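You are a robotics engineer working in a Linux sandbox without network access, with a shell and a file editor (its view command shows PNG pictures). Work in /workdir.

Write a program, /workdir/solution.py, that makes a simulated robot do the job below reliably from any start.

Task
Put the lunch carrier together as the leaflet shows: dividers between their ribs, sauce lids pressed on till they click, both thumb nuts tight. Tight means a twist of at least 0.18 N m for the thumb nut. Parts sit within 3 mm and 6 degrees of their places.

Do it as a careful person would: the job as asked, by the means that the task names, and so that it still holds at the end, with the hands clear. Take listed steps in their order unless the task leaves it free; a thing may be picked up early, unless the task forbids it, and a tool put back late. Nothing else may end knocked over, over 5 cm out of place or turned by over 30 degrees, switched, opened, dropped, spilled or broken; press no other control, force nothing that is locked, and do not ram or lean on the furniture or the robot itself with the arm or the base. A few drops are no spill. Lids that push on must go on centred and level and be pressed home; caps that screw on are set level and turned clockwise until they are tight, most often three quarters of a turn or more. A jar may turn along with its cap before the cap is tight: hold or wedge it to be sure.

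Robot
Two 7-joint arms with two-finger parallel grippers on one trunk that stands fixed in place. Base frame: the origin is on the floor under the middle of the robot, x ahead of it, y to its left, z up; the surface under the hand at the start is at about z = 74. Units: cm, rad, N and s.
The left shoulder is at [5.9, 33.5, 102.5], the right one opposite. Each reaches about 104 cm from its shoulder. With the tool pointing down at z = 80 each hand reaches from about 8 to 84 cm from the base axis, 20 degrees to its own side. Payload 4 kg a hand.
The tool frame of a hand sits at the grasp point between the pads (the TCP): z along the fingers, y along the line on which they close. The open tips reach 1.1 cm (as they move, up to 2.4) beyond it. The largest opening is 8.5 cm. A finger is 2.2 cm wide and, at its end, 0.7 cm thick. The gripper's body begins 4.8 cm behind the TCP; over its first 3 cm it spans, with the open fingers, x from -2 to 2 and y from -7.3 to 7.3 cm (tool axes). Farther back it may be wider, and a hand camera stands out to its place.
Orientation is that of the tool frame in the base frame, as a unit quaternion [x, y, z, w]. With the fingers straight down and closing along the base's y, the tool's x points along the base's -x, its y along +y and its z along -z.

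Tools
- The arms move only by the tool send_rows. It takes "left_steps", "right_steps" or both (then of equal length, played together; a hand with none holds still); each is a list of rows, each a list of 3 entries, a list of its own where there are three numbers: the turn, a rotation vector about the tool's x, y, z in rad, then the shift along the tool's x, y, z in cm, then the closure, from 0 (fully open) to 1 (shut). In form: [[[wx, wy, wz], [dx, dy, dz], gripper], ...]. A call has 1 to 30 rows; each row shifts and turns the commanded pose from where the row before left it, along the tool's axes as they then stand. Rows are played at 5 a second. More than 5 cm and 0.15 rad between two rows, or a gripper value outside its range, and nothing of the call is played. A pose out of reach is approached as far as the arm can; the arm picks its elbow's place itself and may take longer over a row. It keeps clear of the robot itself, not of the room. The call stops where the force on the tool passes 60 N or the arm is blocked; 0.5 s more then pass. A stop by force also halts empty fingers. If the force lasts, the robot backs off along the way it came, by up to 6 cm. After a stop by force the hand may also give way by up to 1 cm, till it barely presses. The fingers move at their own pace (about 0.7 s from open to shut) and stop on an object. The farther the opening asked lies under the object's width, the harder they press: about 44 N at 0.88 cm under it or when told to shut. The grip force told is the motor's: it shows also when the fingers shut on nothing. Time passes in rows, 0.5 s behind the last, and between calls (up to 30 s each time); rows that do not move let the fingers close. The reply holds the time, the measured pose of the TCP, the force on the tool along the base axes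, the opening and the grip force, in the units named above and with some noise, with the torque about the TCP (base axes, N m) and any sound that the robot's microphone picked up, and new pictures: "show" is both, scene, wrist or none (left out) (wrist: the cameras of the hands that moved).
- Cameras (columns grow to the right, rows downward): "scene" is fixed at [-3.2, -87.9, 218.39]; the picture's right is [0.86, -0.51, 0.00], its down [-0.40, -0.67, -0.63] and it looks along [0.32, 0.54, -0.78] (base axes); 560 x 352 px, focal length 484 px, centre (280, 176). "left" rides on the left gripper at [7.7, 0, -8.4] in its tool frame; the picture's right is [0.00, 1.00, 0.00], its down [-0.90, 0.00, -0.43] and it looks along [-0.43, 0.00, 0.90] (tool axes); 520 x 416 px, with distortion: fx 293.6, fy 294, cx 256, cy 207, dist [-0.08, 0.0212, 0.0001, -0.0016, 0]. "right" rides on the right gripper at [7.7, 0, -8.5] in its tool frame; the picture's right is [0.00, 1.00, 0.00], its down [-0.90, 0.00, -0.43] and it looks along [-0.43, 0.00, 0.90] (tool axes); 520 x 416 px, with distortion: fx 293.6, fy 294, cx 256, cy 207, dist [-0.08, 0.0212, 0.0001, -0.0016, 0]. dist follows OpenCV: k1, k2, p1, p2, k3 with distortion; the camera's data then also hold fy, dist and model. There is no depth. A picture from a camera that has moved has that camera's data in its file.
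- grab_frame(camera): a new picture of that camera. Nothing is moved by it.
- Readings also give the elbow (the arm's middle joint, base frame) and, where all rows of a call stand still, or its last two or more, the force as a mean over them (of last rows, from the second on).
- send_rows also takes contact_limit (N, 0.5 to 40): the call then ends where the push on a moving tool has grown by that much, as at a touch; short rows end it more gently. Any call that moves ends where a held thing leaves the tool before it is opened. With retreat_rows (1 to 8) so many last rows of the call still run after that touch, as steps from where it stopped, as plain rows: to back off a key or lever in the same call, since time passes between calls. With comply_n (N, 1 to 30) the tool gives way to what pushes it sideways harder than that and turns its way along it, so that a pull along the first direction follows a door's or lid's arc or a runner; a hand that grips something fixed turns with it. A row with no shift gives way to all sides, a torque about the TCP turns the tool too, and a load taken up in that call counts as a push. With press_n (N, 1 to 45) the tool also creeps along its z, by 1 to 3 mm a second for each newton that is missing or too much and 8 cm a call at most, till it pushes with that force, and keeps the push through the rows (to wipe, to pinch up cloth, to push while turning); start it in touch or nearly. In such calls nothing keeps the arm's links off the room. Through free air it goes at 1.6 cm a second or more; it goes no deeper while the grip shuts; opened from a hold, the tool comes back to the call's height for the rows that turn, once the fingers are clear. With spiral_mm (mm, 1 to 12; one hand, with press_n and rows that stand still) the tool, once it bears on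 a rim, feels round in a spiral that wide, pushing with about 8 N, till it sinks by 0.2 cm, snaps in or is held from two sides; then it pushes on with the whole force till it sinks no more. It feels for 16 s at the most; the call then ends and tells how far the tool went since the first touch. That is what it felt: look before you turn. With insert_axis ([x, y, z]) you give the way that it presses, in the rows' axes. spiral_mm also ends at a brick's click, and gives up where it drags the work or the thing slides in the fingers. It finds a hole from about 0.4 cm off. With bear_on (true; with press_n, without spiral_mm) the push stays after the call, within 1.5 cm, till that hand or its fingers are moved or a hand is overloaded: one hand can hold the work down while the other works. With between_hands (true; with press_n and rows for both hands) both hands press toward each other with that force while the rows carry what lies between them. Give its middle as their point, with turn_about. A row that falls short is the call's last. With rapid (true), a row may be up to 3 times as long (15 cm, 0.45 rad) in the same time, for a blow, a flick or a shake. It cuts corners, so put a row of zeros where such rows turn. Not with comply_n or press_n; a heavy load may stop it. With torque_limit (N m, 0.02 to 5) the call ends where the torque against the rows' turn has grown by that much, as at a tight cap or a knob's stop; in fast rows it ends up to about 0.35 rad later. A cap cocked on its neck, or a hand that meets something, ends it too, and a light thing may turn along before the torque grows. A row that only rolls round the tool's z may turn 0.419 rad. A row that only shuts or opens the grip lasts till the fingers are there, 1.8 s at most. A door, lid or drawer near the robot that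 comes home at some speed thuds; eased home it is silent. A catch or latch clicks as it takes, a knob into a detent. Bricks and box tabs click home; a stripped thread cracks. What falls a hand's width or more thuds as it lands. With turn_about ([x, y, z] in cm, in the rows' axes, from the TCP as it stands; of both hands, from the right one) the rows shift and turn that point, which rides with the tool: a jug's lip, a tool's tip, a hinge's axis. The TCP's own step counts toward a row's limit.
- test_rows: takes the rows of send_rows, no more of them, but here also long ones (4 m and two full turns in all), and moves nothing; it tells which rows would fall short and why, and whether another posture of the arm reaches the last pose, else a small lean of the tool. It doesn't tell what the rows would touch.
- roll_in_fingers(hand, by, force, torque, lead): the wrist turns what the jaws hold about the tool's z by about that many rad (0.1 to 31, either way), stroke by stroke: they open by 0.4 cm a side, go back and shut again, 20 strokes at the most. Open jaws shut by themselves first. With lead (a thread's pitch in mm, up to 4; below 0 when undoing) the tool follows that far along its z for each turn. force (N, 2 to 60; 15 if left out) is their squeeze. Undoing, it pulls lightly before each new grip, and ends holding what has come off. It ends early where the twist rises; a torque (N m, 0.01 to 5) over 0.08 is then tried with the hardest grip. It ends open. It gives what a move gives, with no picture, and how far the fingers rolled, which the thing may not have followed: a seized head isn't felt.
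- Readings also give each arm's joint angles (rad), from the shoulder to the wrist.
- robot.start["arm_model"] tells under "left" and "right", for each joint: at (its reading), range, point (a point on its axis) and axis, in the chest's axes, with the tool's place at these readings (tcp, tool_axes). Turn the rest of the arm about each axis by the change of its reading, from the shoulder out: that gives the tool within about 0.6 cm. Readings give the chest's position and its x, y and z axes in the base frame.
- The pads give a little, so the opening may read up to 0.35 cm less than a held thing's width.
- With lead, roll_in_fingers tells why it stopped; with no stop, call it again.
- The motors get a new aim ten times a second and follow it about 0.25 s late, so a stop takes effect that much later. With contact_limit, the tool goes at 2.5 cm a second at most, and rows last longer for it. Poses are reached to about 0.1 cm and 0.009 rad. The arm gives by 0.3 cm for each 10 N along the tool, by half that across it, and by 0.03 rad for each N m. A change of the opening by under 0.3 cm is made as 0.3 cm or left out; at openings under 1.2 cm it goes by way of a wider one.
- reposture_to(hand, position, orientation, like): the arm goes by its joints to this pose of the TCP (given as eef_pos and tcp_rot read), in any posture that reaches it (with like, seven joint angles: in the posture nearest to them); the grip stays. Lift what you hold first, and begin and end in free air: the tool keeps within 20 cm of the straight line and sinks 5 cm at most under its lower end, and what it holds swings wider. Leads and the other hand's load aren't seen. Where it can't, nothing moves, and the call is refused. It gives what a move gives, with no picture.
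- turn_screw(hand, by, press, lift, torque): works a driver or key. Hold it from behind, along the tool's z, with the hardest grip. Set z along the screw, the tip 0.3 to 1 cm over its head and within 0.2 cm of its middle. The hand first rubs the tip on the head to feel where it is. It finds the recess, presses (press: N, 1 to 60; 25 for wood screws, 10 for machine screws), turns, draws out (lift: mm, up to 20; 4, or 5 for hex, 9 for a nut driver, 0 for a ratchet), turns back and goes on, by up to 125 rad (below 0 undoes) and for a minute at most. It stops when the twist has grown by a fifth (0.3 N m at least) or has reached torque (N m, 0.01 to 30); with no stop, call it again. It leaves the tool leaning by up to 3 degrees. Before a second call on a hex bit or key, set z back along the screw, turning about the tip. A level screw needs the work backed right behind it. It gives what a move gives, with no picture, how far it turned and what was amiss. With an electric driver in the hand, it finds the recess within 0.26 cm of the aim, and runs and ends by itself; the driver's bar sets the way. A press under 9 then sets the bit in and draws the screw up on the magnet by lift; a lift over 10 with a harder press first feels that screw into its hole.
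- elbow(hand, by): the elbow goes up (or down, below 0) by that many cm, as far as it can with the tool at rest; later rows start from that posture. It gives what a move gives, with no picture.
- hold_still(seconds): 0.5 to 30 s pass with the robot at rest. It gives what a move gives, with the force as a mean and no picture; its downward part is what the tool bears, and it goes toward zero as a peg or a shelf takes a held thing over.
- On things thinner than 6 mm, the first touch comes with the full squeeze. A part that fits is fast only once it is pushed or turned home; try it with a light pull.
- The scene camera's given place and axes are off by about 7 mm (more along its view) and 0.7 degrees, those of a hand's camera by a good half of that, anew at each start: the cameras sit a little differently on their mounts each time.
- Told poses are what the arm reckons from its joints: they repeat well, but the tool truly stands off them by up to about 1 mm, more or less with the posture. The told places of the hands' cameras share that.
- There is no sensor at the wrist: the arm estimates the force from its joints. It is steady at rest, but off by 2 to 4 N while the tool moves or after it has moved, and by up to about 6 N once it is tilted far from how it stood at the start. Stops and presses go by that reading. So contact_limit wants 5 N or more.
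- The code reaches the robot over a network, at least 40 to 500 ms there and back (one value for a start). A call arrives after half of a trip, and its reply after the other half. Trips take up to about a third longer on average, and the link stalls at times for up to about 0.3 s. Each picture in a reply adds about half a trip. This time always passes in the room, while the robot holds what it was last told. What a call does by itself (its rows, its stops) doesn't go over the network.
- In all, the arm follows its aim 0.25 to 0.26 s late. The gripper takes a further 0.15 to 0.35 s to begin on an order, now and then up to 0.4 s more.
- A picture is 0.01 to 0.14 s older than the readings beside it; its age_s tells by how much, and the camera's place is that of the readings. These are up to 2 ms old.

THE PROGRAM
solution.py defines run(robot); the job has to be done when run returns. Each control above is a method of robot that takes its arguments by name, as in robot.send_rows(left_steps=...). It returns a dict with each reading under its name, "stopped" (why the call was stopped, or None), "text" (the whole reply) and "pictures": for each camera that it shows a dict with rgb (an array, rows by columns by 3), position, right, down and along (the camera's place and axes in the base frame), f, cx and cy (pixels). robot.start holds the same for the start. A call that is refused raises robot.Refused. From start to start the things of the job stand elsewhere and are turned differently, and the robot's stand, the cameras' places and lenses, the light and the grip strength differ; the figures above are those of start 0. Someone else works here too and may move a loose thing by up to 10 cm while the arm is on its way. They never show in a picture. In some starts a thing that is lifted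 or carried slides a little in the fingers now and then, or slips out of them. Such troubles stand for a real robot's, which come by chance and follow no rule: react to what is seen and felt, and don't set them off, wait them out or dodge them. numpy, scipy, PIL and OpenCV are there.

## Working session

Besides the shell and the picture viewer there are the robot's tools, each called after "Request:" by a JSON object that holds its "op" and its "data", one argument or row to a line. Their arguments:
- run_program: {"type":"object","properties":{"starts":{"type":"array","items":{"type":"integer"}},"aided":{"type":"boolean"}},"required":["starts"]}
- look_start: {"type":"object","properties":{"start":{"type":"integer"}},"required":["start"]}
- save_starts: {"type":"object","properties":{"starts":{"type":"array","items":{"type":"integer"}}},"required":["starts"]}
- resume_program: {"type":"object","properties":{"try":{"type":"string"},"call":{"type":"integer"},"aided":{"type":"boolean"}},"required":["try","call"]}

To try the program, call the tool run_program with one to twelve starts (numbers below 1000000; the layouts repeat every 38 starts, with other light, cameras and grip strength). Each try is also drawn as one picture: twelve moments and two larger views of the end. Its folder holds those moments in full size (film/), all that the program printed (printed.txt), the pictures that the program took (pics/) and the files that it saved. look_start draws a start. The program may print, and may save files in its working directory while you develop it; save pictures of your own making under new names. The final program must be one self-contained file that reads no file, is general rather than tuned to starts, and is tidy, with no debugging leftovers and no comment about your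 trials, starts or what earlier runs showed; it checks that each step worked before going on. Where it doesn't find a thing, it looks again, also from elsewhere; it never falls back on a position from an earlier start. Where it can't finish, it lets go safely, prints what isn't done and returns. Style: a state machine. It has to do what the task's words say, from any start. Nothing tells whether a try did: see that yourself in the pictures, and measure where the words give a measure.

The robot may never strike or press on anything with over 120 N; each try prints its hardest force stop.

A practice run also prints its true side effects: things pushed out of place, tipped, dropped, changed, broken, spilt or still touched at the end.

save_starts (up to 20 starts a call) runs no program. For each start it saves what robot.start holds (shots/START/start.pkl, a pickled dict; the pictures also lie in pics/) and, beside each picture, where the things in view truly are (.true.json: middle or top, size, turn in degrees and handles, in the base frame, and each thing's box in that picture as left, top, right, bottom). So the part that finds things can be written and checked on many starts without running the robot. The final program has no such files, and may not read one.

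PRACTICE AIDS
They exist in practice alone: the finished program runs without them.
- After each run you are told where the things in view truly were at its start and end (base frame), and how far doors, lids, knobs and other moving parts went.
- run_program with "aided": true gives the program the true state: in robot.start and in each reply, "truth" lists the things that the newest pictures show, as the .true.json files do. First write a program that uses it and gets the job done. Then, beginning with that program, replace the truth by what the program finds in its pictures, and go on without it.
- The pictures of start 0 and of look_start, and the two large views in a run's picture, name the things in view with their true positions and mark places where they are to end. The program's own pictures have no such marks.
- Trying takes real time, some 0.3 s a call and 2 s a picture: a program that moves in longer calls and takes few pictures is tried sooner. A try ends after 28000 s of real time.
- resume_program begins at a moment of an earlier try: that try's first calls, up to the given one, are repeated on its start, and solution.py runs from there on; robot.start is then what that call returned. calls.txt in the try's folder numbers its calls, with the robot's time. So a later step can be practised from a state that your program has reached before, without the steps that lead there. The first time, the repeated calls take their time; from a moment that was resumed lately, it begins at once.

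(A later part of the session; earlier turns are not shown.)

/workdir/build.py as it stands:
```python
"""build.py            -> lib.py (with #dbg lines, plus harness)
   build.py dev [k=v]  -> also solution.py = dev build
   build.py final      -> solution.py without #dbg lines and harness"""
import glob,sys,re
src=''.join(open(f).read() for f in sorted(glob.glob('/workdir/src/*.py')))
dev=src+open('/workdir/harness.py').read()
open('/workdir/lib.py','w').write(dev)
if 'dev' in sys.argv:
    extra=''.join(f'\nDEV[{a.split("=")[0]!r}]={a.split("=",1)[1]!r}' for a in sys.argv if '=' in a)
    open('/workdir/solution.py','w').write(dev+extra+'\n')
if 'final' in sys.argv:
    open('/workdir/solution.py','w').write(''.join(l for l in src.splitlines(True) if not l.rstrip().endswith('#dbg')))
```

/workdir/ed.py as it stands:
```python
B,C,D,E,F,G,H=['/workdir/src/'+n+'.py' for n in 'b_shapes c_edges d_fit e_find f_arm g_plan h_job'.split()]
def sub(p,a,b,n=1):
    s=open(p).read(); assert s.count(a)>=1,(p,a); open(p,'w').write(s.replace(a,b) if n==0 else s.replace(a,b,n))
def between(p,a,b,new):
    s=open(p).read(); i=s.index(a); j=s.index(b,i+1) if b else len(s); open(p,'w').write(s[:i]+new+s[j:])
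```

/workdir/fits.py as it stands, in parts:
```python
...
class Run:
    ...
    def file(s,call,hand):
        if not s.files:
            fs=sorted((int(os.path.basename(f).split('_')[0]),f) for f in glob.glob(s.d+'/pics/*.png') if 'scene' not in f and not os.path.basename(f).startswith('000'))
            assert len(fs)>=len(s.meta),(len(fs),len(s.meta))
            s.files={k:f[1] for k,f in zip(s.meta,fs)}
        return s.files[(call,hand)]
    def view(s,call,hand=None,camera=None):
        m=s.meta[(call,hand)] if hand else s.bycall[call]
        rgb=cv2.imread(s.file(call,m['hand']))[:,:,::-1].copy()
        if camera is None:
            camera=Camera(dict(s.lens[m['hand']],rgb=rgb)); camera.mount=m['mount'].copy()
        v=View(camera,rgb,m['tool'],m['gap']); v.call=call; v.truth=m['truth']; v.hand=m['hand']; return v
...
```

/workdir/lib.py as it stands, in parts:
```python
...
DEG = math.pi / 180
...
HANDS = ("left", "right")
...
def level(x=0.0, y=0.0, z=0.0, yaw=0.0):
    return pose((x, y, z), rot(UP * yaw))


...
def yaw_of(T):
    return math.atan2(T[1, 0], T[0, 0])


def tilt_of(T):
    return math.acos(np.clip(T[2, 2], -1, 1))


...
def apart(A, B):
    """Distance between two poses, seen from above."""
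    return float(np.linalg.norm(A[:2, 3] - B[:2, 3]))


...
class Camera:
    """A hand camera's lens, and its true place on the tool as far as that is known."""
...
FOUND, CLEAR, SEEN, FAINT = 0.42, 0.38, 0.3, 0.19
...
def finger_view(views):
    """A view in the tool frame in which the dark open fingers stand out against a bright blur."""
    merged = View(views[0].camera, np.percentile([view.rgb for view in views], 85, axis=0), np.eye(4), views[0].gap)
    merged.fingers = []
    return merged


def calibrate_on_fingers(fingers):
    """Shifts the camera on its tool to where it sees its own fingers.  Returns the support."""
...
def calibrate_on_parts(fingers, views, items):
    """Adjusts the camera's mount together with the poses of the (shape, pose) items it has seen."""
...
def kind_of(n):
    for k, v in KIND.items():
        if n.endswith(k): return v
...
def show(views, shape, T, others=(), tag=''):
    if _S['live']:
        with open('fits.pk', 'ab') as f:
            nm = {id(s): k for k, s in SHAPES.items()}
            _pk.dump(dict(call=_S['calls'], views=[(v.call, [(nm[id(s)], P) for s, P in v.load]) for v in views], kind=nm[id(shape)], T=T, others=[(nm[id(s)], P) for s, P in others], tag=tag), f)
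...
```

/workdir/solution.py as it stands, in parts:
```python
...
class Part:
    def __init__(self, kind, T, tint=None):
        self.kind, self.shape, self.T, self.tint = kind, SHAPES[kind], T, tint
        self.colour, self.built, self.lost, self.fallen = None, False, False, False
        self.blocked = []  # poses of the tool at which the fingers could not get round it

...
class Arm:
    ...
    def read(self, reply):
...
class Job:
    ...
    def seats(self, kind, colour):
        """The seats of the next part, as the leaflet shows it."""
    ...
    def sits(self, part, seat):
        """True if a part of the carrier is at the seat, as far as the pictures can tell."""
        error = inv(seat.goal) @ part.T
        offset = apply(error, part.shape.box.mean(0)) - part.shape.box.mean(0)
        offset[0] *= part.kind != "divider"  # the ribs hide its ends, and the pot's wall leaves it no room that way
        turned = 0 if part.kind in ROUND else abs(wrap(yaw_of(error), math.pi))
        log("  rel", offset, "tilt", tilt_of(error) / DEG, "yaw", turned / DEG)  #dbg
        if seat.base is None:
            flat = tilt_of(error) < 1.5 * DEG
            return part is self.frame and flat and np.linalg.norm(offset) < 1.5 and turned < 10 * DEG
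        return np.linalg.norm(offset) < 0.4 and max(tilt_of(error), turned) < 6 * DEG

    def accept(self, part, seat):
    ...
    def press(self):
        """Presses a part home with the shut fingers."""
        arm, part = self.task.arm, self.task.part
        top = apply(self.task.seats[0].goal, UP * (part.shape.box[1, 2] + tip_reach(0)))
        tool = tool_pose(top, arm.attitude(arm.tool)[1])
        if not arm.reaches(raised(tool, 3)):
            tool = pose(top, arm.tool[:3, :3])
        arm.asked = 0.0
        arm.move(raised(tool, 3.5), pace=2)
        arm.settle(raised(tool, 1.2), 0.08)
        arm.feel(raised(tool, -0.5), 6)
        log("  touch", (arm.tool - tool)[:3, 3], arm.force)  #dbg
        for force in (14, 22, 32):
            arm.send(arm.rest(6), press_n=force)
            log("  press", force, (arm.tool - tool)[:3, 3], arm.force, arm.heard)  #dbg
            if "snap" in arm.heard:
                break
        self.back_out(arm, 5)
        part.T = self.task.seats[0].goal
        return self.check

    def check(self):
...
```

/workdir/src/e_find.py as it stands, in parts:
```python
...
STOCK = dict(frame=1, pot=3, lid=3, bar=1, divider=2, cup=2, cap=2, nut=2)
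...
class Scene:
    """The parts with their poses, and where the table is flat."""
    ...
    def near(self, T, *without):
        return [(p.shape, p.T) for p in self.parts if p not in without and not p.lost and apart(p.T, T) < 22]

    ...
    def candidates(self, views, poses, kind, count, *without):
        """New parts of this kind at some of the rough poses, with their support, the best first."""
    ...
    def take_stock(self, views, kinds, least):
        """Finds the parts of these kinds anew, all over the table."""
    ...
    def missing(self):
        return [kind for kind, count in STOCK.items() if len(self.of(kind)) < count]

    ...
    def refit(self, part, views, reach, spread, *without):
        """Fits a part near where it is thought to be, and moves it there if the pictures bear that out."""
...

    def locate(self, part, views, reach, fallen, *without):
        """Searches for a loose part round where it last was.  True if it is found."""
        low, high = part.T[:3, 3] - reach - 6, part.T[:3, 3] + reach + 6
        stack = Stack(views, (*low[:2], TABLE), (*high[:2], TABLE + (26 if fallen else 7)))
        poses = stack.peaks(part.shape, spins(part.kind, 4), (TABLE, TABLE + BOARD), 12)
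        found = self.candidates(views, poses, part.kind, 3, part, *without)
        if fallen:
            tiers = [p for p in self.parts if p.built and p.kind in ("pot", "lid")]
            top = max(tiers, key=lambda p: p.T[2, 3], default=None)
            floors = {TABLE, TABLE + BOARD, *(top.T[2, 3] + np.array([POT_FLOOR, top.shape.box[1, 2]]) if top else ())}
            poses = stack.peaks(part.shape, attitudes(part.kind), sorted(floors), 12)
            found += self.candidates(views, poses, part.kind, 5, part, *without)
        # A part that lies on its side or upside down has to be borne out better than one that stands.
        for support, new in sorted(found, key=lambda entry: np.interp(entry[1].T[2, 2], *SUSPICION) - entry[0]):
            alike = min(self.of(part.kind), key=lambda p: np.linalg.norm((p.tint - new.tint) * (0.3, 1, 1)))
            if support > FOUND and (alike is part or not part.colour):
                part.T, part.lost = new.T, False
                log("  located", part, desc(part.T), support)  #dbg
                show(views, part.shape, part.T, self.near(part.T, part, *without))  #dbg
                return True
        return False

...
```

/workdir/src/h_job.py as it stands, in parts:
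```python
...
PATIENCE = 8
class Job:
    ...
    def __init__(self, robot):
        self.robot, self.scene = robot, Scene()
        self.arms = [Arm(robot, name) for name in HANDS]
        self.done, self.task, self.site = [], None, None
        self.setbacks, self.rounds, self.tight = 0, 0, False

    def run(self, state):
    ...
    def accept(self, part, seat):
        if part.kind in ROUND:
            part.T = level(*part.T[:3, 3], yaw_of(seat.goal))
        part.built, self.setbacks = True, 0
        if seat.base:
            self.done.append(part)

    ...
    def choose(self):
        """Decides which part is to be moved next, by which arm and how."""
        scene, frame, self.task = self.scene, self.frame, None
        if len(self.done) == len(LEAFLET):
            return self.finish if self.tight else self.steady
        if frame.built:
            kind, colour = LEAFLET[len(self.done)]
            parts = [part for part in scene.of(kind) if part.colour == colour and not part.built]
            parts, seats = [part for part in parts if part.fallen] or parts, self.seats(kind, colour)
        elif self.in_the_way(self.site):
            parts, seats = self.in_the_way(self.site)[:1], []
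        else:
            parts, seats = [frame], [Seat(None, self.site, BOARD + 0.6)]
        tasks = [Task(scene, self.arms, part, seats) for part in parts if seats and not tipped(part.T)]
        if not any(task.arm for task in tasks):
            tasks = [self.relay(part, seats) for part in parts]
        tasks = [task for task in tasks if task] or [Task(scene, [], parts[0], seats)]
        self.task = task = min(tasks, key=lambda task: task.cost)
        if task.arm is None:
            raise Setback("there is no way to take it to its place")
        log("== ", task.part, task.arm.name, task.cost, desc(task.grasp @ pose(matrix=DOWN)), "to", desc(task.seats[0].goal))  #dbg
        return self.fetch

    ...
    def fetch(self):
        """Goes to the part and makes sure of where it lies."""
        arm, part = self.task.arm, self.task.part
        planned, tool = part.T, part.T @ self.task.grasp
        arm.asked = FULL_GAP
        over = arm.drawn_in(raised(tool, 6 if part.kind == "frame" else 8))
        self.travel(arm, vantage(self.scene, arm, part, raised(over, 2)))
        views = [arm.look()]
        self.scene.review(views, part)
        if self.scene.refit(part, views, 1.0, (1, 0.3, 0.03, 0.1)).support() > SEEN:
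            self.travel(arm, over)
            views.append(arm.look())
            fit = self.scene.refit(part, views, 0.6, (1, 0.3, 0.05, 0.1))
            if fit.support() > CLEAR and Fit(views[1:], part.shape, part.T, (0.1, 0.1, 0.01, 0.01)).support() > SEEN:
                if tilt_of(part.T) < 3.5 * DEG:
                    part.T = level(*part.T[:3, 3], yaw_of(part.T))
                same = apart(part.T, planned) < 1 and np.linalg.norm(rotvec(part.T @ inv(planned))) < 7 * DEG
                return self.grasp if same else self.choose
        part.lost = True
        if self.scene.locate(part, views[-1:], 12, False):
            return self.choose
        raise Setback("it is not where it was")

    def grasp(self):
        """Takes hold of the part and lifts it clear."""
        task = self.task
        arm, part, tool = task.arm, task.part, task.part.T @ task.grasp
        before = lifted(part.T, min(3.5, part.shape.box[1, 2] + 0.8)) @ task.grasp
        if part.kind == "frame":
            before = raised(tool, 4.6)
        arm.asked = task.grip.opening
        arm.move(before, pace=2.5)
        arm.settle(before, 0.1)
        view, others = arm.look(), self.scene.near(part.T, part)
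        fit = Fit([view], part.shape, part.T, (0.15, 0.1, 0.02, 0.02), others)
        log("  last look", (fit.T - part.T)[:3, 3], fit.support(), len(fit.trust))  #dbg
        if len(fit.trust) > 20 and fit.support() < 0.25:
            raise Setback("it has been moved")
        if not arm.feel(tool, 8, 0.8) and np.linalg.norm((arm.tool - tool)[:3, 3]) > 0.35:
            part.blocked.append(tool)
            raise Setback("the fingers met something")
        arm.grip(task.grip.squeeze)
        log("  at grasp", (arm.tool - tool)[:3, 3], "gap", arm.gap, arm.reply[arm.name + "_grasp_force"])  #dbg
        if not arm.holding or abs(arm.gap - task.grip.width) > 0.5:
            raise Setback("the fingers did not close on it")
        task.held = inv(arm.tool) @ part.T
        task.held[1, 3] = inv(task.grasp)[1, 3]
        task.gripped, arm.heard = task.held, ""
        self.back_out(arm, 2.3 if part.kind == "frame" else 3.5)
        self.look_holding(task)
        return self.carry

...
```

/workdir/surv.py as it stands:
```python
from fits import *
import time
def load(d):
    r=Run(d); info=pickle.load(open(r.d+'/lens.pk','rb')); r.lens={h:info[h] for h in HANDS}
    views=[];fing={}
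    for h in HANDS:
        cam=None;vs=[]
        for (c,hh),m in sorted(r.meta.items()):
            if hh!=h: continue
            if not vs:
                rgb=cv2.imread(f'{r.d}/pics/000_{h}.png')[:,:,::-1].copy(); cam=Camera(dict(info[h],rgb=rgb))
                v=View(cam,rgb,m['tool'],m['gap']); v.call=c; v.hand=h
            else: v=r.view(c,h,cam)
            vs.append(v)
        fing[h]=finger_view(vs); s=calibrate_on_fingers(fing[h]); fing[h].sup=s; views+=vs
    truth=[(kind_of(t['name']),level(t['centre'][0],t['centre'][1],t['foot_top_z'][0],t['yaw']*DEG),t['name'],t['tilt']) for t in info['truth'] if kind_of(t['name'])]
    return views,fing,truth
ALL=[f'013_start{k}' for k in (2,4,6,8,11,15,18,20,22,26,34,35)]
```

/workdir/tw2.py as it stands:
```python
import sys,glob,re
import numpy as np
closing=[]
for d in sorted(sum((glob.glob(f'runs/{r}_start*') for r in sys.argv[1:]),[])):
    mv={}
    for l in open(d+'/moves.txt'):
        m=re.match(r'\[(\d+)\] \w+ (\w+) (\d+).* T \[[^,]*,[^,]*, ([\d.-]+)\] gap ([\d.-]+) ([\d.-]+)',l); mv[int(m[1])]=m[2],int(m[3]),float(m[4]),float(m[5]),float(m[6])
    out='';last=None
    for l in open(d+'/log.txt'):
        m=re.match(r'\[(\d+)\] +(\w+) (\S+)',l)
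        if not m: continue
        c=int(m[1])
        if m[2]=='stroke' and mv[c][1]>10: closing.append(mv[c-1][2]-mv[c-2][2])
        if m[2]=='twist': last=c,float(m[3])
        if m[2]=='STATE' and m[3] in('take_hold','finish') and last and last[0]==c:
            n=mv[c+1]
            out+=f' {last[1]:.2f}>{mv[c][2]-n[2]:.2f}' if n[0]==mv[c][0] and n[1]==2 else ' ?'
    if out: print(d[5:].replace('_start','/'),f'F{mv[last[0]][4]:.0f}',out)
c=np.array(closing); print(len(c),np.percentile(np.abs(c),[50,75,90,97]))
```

```bash
cd /workdir; export OMP_NUM_THREADS=1; python - <<'EOF'
from ed import *
sub(E, "def locate(self, part, views, reach, fallen, *without):", "def locate(self, part, views, reach, fallen):")
sub(E, "found = self.candidates(views, poses, part.kind, 3, part, *without)", "found = self.candidates(views, poses, part.kind, 3, part)")
sub(E, "found += self.candidates(views, poses, part.kind, 5, part, *without)", "found += self.candidates(views, poses, part.kind, 5, part)")
sub(E, "show(views, part.shape, part.T, self.near(part.T, part, *without))  #dbg", "show(views, part.shape, part.T, self.near(part.T, part))  #dbg")
EOF
python build.py; cat > t38.py <<'EOF'
from surv import *
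for d in sys.argv[1:]:
    views,fing,truth=load('013_start'+d); sc=Scene(); t=time.time()
    for kinds,least in ((("frame","pot","lid"),.25),(STOCK,FOUND)):
        sc.take_stock(views,kinds,least)
        for h in HANDS: calibrate_on_parts(fing[h],[v for v in views if v.camera is fing[h].camera],[(p.shape,p.T) for p in sc.parts])
    out=[]
    for p in sc.parts:
        k,Q,n,tl=min((x for x in truth if x[0]==p.kind),key=lambda x:apart(x[1],p.T))
        if tl>1 or tilt_of(p.T)>3*DEG or apart(Q,p.T)>.4: out.append(f'{p.kind} tilt {tilt_of(p.T)/DEG:.1f}/{tl} d{apart(Q,p.T):.2f}')
    print(d,sc.missing(),out,round(time.time()-t),flush=True)
EOF
(python t38.py 2 4 6 8 11 15 > /tmp/a.txt &  python t38.py 18 20 22 26 34 35 > /tmp/b.txt; wait); cat /tmp/a.txt /tmp/b.txt
```

```text
Traceback (most recent call last):
  File "/workdir/t38.py", line 3, in <module>
    views,fing,truth=load('013_start'+d); sc=Scene(); t=time.time()
                     ~~~~^^^^^^^^^^^^^^^
  File "/workdir/surv.py", line 13, in load
    else: v=r.view(c,h,cam)
            ~~~~~~^^^^^^^^^
  File "/workdir/fits.py", line 25, in view
    rgb=cv2.imread(s.file(call,m['hand']))[:,:,::-1].copy()
                   ~~~~~~^^^^^^^^^^^^^^^^
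  File "/workdir/fits.py", line 20, in file
    assert len(fs)>=len(s.meta),(len(fs),len(s.meta))
           ^^^^^^^^^^^^^^^^^^^^
AssertionError: (10, 12)
Traceback (most recent call last):
  File "/workdir/t38.py", line 3, in <module>
    views,fing,truth=load('013_start'+d); sc=Scene(); t=time.time()
                     ~~~~^^^^^^^^^^^^^^^
  File "/workdir/surv.py", line 13, in load
    else: v=r.view(c,h,cam)
            ~~~~~~^^^^^^^^^
  File "/workdir/fits.py", line 25, in view
    rgb=cv2.imread(s.file(call,m['hand']))[:,:,::-1].copy()
                   ~~~~~~^^^^^^^^^^^^^^^^
  File "/workdir/fits.py", line 20, in file
    assert len(fs)>=len(s.meta),(len(fs),len(s.meta))
           ^^^^^^^^^^^^^^^^^^^^
AssertionError: (10, 12)
```

```bash
cd /workdir; sed -n 1,34p fits.py; ls runs/013_start2/pics runs/013_start2; ls runs/028_start78/pics | head -14 | tr '\n' ' '
```

```text
from dbg import *
import sys,glob,os,json
def rd(f):
    out=[]
    with open(f,'rb') as h:
        while True:
            try: out.append(pickle.load(h))
            except EOFError: return out
class Run:
    def __init__(s,d):
        s.d=d=sorted(glob.glob(f'/workdir/runs/{d}*'),key=len)[0]; s.meta={}
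        for m in rd(d+'/views.pk'): s.meta[(m['call'],m['hand'])]=m
        s.bycall={k[0]:m for k,m in s.meta.items()}
        s.fits=rd(d+'/fits.pk') if os.path.exists(d+'/fits.pk') else []
        s.files={}
        s.lens={h:json.load(open(f'/workdir/shots/0/pics/000_{h}.json')) for h in HANDS}
    def file(s,call,hand):
        if not s.files:
            fs=sorted((int(os.path.basename(f).split('_')[0]),f) for f in glob.glob(s.d+'/pics/*.png') if 'scene' not in f and not os.path.basename(f).startswith('000'))
            assert len(fs)>=len(s.meta),(len(fs),len(s.meta))
            s.files={k:f[1] for k,f in zip(s.meta,fs)}
        return s.files[(call,hand)]
    def view(s,call,hand=None,camera=None):
        m=s.meta[(call,hand)] if hand else s.bycall[call]
        rgb=cv2.imread(s.file(call,m['hand']))[:,:,::-1].copy()
        if camera is None:
            camera=Camera(dict(s.lens[m['hand']],rgb=rgb)); camera.mount=m['mount'].copy()
        v=View(camera,rgb,m['tool'],m['gap']); v.call=call; v.truth=m['truth']; v.hand=m['hand']; return v
    def unpack(s,f):
        vs=[]
        for c,load in f['views']:
            v=s.view(c); v.load=[(SHAPES[k],P) for k,P in load]; vs.append(v)
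        return vs,SHAPES[f['kind']],f['T'],[(SHAPES[k],P) for k,P in f['others']]
if __name__=='__main__':
runs/013_start2:
calls.txt
film
film.png
lens.pk
log.txt
pics
printed.txt
solution.py
views.pk

runs/013_start2/pics:
000_left.json
000_left.png
000_right.json
000_right.png
000_scene.json
000_scene.png
002_left.json
002_left.png
005_left.json
005_left.png
007_left.json
007_left.png
010_left.json
010_left.png
013_left.json
013_left.png
018_right.json
018_right.png
021_right.json
021_right.png
023_right.json
023_right.png
026_right.json
026_right.png
029_right.json
029_right.png
000_left.json 000_left.png 000_right.json 000_right.png 000_scene.json 000_scene.png 012_left.json 012_left.png 015_left.json 015_left.png 017_left.json 017_left.png 020_left.json 020_left.png 
```

```bash
cd /workdir; export OMP_NUM_THREADS=1; cat > t38.py <<'EOF'
from fits import *
import time
def load(d):
    r=Run(d); views={h:[] for h in HANDS}; cams={}; truth={}
    for (c,h),m in list(r.meta.items())[:10]:
        f=r.file(c,h); rgb=cv2.imread(f)[:,:,::-1].copy()
        if h not in cams: cams[h]=Camera(dict(json.load(open(f[:-3]+'json')),rgb=rgb))
        views[h].append(r.view(c,h,cams[h]))
        for t in m['truth']:
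            if kind_of(t['name']): truth[t['name'],round(t['centre'][0]),round(t['centre'][1])]=(kind_of(t['name']),level(*t['centre']),t['tilt'])
    fing={h:finger_view(views[h]) for h in HANDS}
    for h in HANDS: calibrate_on_fingers(fing[h])
    return views,fing,list(truth.values())
if __name__=='__main__':
  for d in sys.argv[1:]:
    views,fing,truth=load(d); sc=Scene(); t=time.time()
    for kinds,least in ((("frame","pot","lid"),.25),(STOCK,FOUND)):
        sc.take_stock(sum(views.values(),[]),kinds,least)
        for h in HANDS: calibrate_on_parts(fing[h],views[h],[(p.shape,p.T) for p in sc.parts])
    out=[]
    for p in sc.parts:
        k,Q,tl=min((x for x in truth if x[0]==p.kind),key=lambda x:apart(x[1],p.T))
        if tl>1 or tilt_of(p.T)>3*DEG or apart(Q,p.T)>.4: out.append(f'{p.kind} tilt {tilt_of(p.T)/DEG:.1f}/{tl} d{apart(Q,p.T):.2f}')
    print(d,sc.missing(),out,round(time.time()-t),flush=True)
EOF
(python t38.py 026_start42 026_start46 026_start56 026_start64 028_start78 028_start76 028_start77 028_start106 > /tmp/a.txt &  python t38.py 026_start44 026_start60 026_start72 028_start90 028_start79 028_start112 028_start113 028_start86 > /tmp/b.txt; wait); cat /tmp/a.txt /tmp/b.txt
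```

```text
026_start42 [] ['pot tilt 6.5/7 d0.34'] 11
026_start46 [] ['pot tilt 6.4/7 d0.21', 'cup tilt 20.6/22 d0.44', 'nut tilt 5.5/0 d0.16'] 11
026_start56 [] ['cup tilt 13.1/15 d0.30'] 11
026_start64 [] ['pot tilt 7.0/7 d0.26', 'cap tilt 5.2/0 d0.08'] 12
028_start78 [] [] 11
028_start76 [] [] 11
028_start77 [] ['cap tilt 4.7/0 d0.06'] 11
028_start106 [] [] 11
026_start44 [] ['pot tilt 5.7/8 d0.25', 'nut tilt 6.4/0 d0.17'] 11
026_start60 [] ['pot tilt 6.4/7 d0.24'] 13
026_start72 [] ['pot tilt 7.4/8 d0.33', 'nut tilt 7.1/0 d0.26', 'nut tilt 6.8/0 d0.17'] 11
028_start90 [] [] 13
028_start79 [] [] 12
028_start112 ['divider'] ['cap tilt 5.5/0 d0.09', 'nut tilt 6.0/0 d0.04'] 11
028_start113 [] ['cap tilt 4.8/0 d0.04'] 11
028_start86 [] [] 11
```

```bash
cd /workdir; grep -E "candidates divider" runs/028_start112/log.txt | cut -c1-200; for d in runs/028_start*; do grep -B3 "STATE grasp" $d/log.txt | grep refit | tail -n +1 | awk -v d=$d '{for(i=1;i<=NF;i++) if($i=="tilt") t=$(i+1); for(i=1;i<=NF;i++) if($i=="sup") {s=$(i+1); n=$(i+2)}; if(t>3.4 || s<0.47) print d, $1,$3,$4, t, s, n}'; done | cut -c10-
```

```text
[30]     candidates divider ['0.54 61.98,-31.17,74.76 yaw 90.3 tilt 1.2', '0.41 56.63,-31.19,75.28 yaw 90.4 tilt 2.5']
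[52]     candidates divider ['0.59 62.05,-31.17,74.77 yaw 90.3 tilt 0.4', '0.57 56.61,-31.20,74.80 yaw 90.4 tilt 1.2']
start106 [349] yellow cap 5.6 0.49 80
start106 [386] orange cap 15.3 0.43 80
start106 [388] orange cap 12.4 0.49 160
start107 [300] yellow cap 4.3 0.5 80
start107 [333] orange cap 4.7 0.52 80
start108 [317] yellow cap 5.2 0.5 80
start108 [349] orange cap 4.3 0.53 80
start108 [477] nut 50.21,-24.81,74.66 5.1 0.6 42
start108 [479] nut 50.20,-24.80,74.70 4.4 0.66 84
start109 [320] yellow cap 6.7 0.46 80
start109 [322] yellow cap 6.0 0.46 160
start109 [357] orange cap 5.0 0.51 80
start112 [337] yellow cap 3.8 0.54 80
start112 [372] orange cap 4.2 0.49 80
start112 [432] bar 47.04,-16.89,74.89 1.2 0.46 105
start112 [458] nut 49.47,-30.79,74.75 5.1 0.59 42
start112 [460] nut 49.49,-30.78,74.76 3.9 0.68 84
start112 [501] nut 49.50,-36.66,74.71 5.9 0.66 42
start112 [503] nut 49.52,-36.63,74.72 4.6 0.72 84
start113 [303] yellow cap 4.5 0.46 80
start113 [336] orange cap 15.6 0.42 80
start113 [338] orange cap 13.9 0.43 160
start76 [318] yellow cap 4.7 0.5 80
start76 [353] orange cap 11.5 0.52 80
start76 [355] orange cap 8.4 0.51 160
start77 [317] yellow cap 4.9 0.49 80
start77 [446] nut 48.78,-25.15,74.83 4.5 0.65 42
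start77 [448] nut 48.79,-25.14,74.82 3.6 0.71 84
start78 [130] divider 59.57,-20.95,75.47 11.2 0.77 72
start78 [132] divider 59.59,-20.94,75.52 10.7 0.66 151
start78 [330] yellow cup 0.5 0.46 178
start78 [386] yellow cap 7.8 0.49 80
start78 [388] yellow cap 5.8 0.45 160
start78 [573] nut 52.58,-26.44,74.68 4.1 0.65 42
start78 [611] nut 52.53,-20.58,74.69 4.1 0.55 42
start79 [357] yellow cap 6.4 0.48 80
start79 [359] yellow cap 4.2 0.46 160
start79 [397] orange cap 9.3 0.48 80
start79 [399] orange cap 7.2 0.47 160
start86 [324] yellow cap 4.7 0.52 80
start86 [361] orange cap 8.3 0.49 80
start86 [363] orange cap 5.9 0.46 160
start90 [316] yellow cap 4.7 0.49 80
start90 [423] bar 49.33,-12.92,74.70 0.8 0.45 225
start90 [483] nut 49.85,-25.46,74.86 4.9 0.67 42
start90 [485] nut 49.88,-25.46,74.85 4.0 0.71 84
```

```bash
cd /workdir; export OMP_NUM_THREADS=1; grep -h "  press" runs/028_start*/log.txt | awk '{print $3, $NF}' | sed 's/[-0-9.]*\]$/none/' | sort | uniq -c; python - <<'EOF'
from ed import *
sub(H, '''                if tilt_of(part.T) < 3.5 * DEG:
                    part.T = level(*part.T[:3, 3], yaw_of(part.T))
''','''                if tilt_of(part.T) < (3.5 if part.shape.box[1, 0] > 3 else 9) * DEG:
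                    part.T = level(*part.T[:3, 3], yaw_of(part.T))
                    self.scene.refit(part, views, 0.2, (0.3, 0.2, 1e-4, 0.05))
''')
sub(H, '''        self.setbacks, self.rounds, self.tight = 0, 0, False
''','''        self.setbacks, self.attempts, self.rounds, self.tight = 0, 0, 0, False
''')
sub(H, '''        part.built, self.setbacks = True, 0
''','''        part.built, self.setbacks, self.attempts = True, 0, 0
''')
sub(H, '''        scene, frame, self.task = self.scene, self.frame, None
''','''        scene, frame, self.task = self.scene, self.frame, None
        self.attempts += 1
        if self.attempts > 3 * PATIENCE:
            return self.give_up
''')
sub(H, '''"gap", arm.gap, arm.reply[arm.name + "_grasp_force"])''','''"gap", arm.gap, arm.squeeze)''')
EOF
python build.py; for d in runs/028_start*; do grep -E "  rel |==" $d/log.txt | awk '/==/{k=($4=="pot"||$4=="cup"||$4=="cap")?$4:$3} /rel/{gsub(/[\[\]]/," "); o=sqrt($3*$3+$4*$4+$5*$5); if(k!="frame" && $5<0.45 && (o>0.24||$7>3||$9>3)) printf "%s %s %.2f(%s %s %s) t%s y%s; ", $1,k,o,$3,$4,$5,$7,$9}'; done; echo; grep -h "short" runs/028_start*/log.txt | cut -c1-50
```

```text
     14 14 none
     10 14 snap
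     14 22 snap
364 cap 0.14(-0.03 -0.05 0.13) t3.48 y0.0; 405 cap 0.10(-0.07 -0. 0.07) t3.18 y0.0; 107 divider 0.24(-0. -0.08 0.23) t0.19 y0.07; 479 nut 0.25(-0.09 -0.03 0.23) t0.07 y0.0; 392 cap 0.09(-0. -0.09 -0.03) t3.6 y0.0; 432 cap 0.18(-0.05 -0.12 0.13) t3.84 y0.0; 113 divider 0.29(0. 0.06 0.28) t0.6 y0.58; 214 divider 0.27(0. -0.02 0.27) t0.45 y0.26; 
[378]   short [-0.12  0.05 -1.38] time_s: 841.6
[417]   short [-0.17  0.04 -1.22] time_s: 918.2
[325]   short [-0.01  0.12 -1.47] time_s: 666.4
[358]   short [-0.05  0.02 -1.42] time_s: 731.9
[341]   short [-0.05  0.09 -1.43] time_s: 657.6
[376]   short [-0.07 -0.02 -0.81] time_s: 722.8
[349]   short [ 0.04  0.09 -1.7 ] time_s: 716.2
[384]   short [-0.01 -0.01 -1.53] time_s: 782.0
[364]   short [-0.05  0.12 -1.55] time_s: 848.4
[399]   short [ 0.01 -0.01 -1.32] time_s: 918.8
[345]   short [-0.13  0.04 -0.79] time_s: 666.6
[382]   short [-0.03  0.   -0.83] time_s: 735.0
[349]   short [-0.02 -0.04 -1.16] time_s: 791.7
[386]   short [-0.09 -0.03 -1.18] time_s: 867.8
[417]   short [ 0.04  0.03 -1.22] time_s: 827.3
[389]   short [-0.1   0.05 -1.34] time_s: 755.5
[353]   short [-0.12  0.03 -0.95] time_s: 674.3
[344]   short [-0.1   0.02 -1.31] time_s: 731.1
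```

```bash
cd /workdir; export OMP_NUM_THREADS=1; python - <<'EOF'
from ed import *
sub(E, '''        self.colour, self.built, self.lost, self.fallen = None, False, False, False
''','''        self.colour, self.built, self.lost, self.fallen, self.pressed = None, False, False, False, False
''')
sub(H, '''        return np.linalg.norm(offset) < 0.4 and max(tilt_of(error), turned) < 6 * DEG
''','''        home = part.pressed or part.kind != "cap"
        return home and np.linalg.norm(offset) < 0.4 and max(tilt_of(error), turned) < 6 * DEG
''')
sub(H, '''        part.T = self.task.seats[0].goal
        return self.check
''','''        part.T, part.pressed = self.task.seats[0].goal, True
        return self.check
''')
sub(H, '''"""Presses a part home with the shut fingers."""''','''"""Presses a sauce lid with the shut fingers, harder and harder till it clicks."""''')
EOF
python build.py dev; python -c "import ast;ast.parse(open('solution.py').read())"; rm -rf src_029; cp -r src src_029
```

```text
(no output)
```

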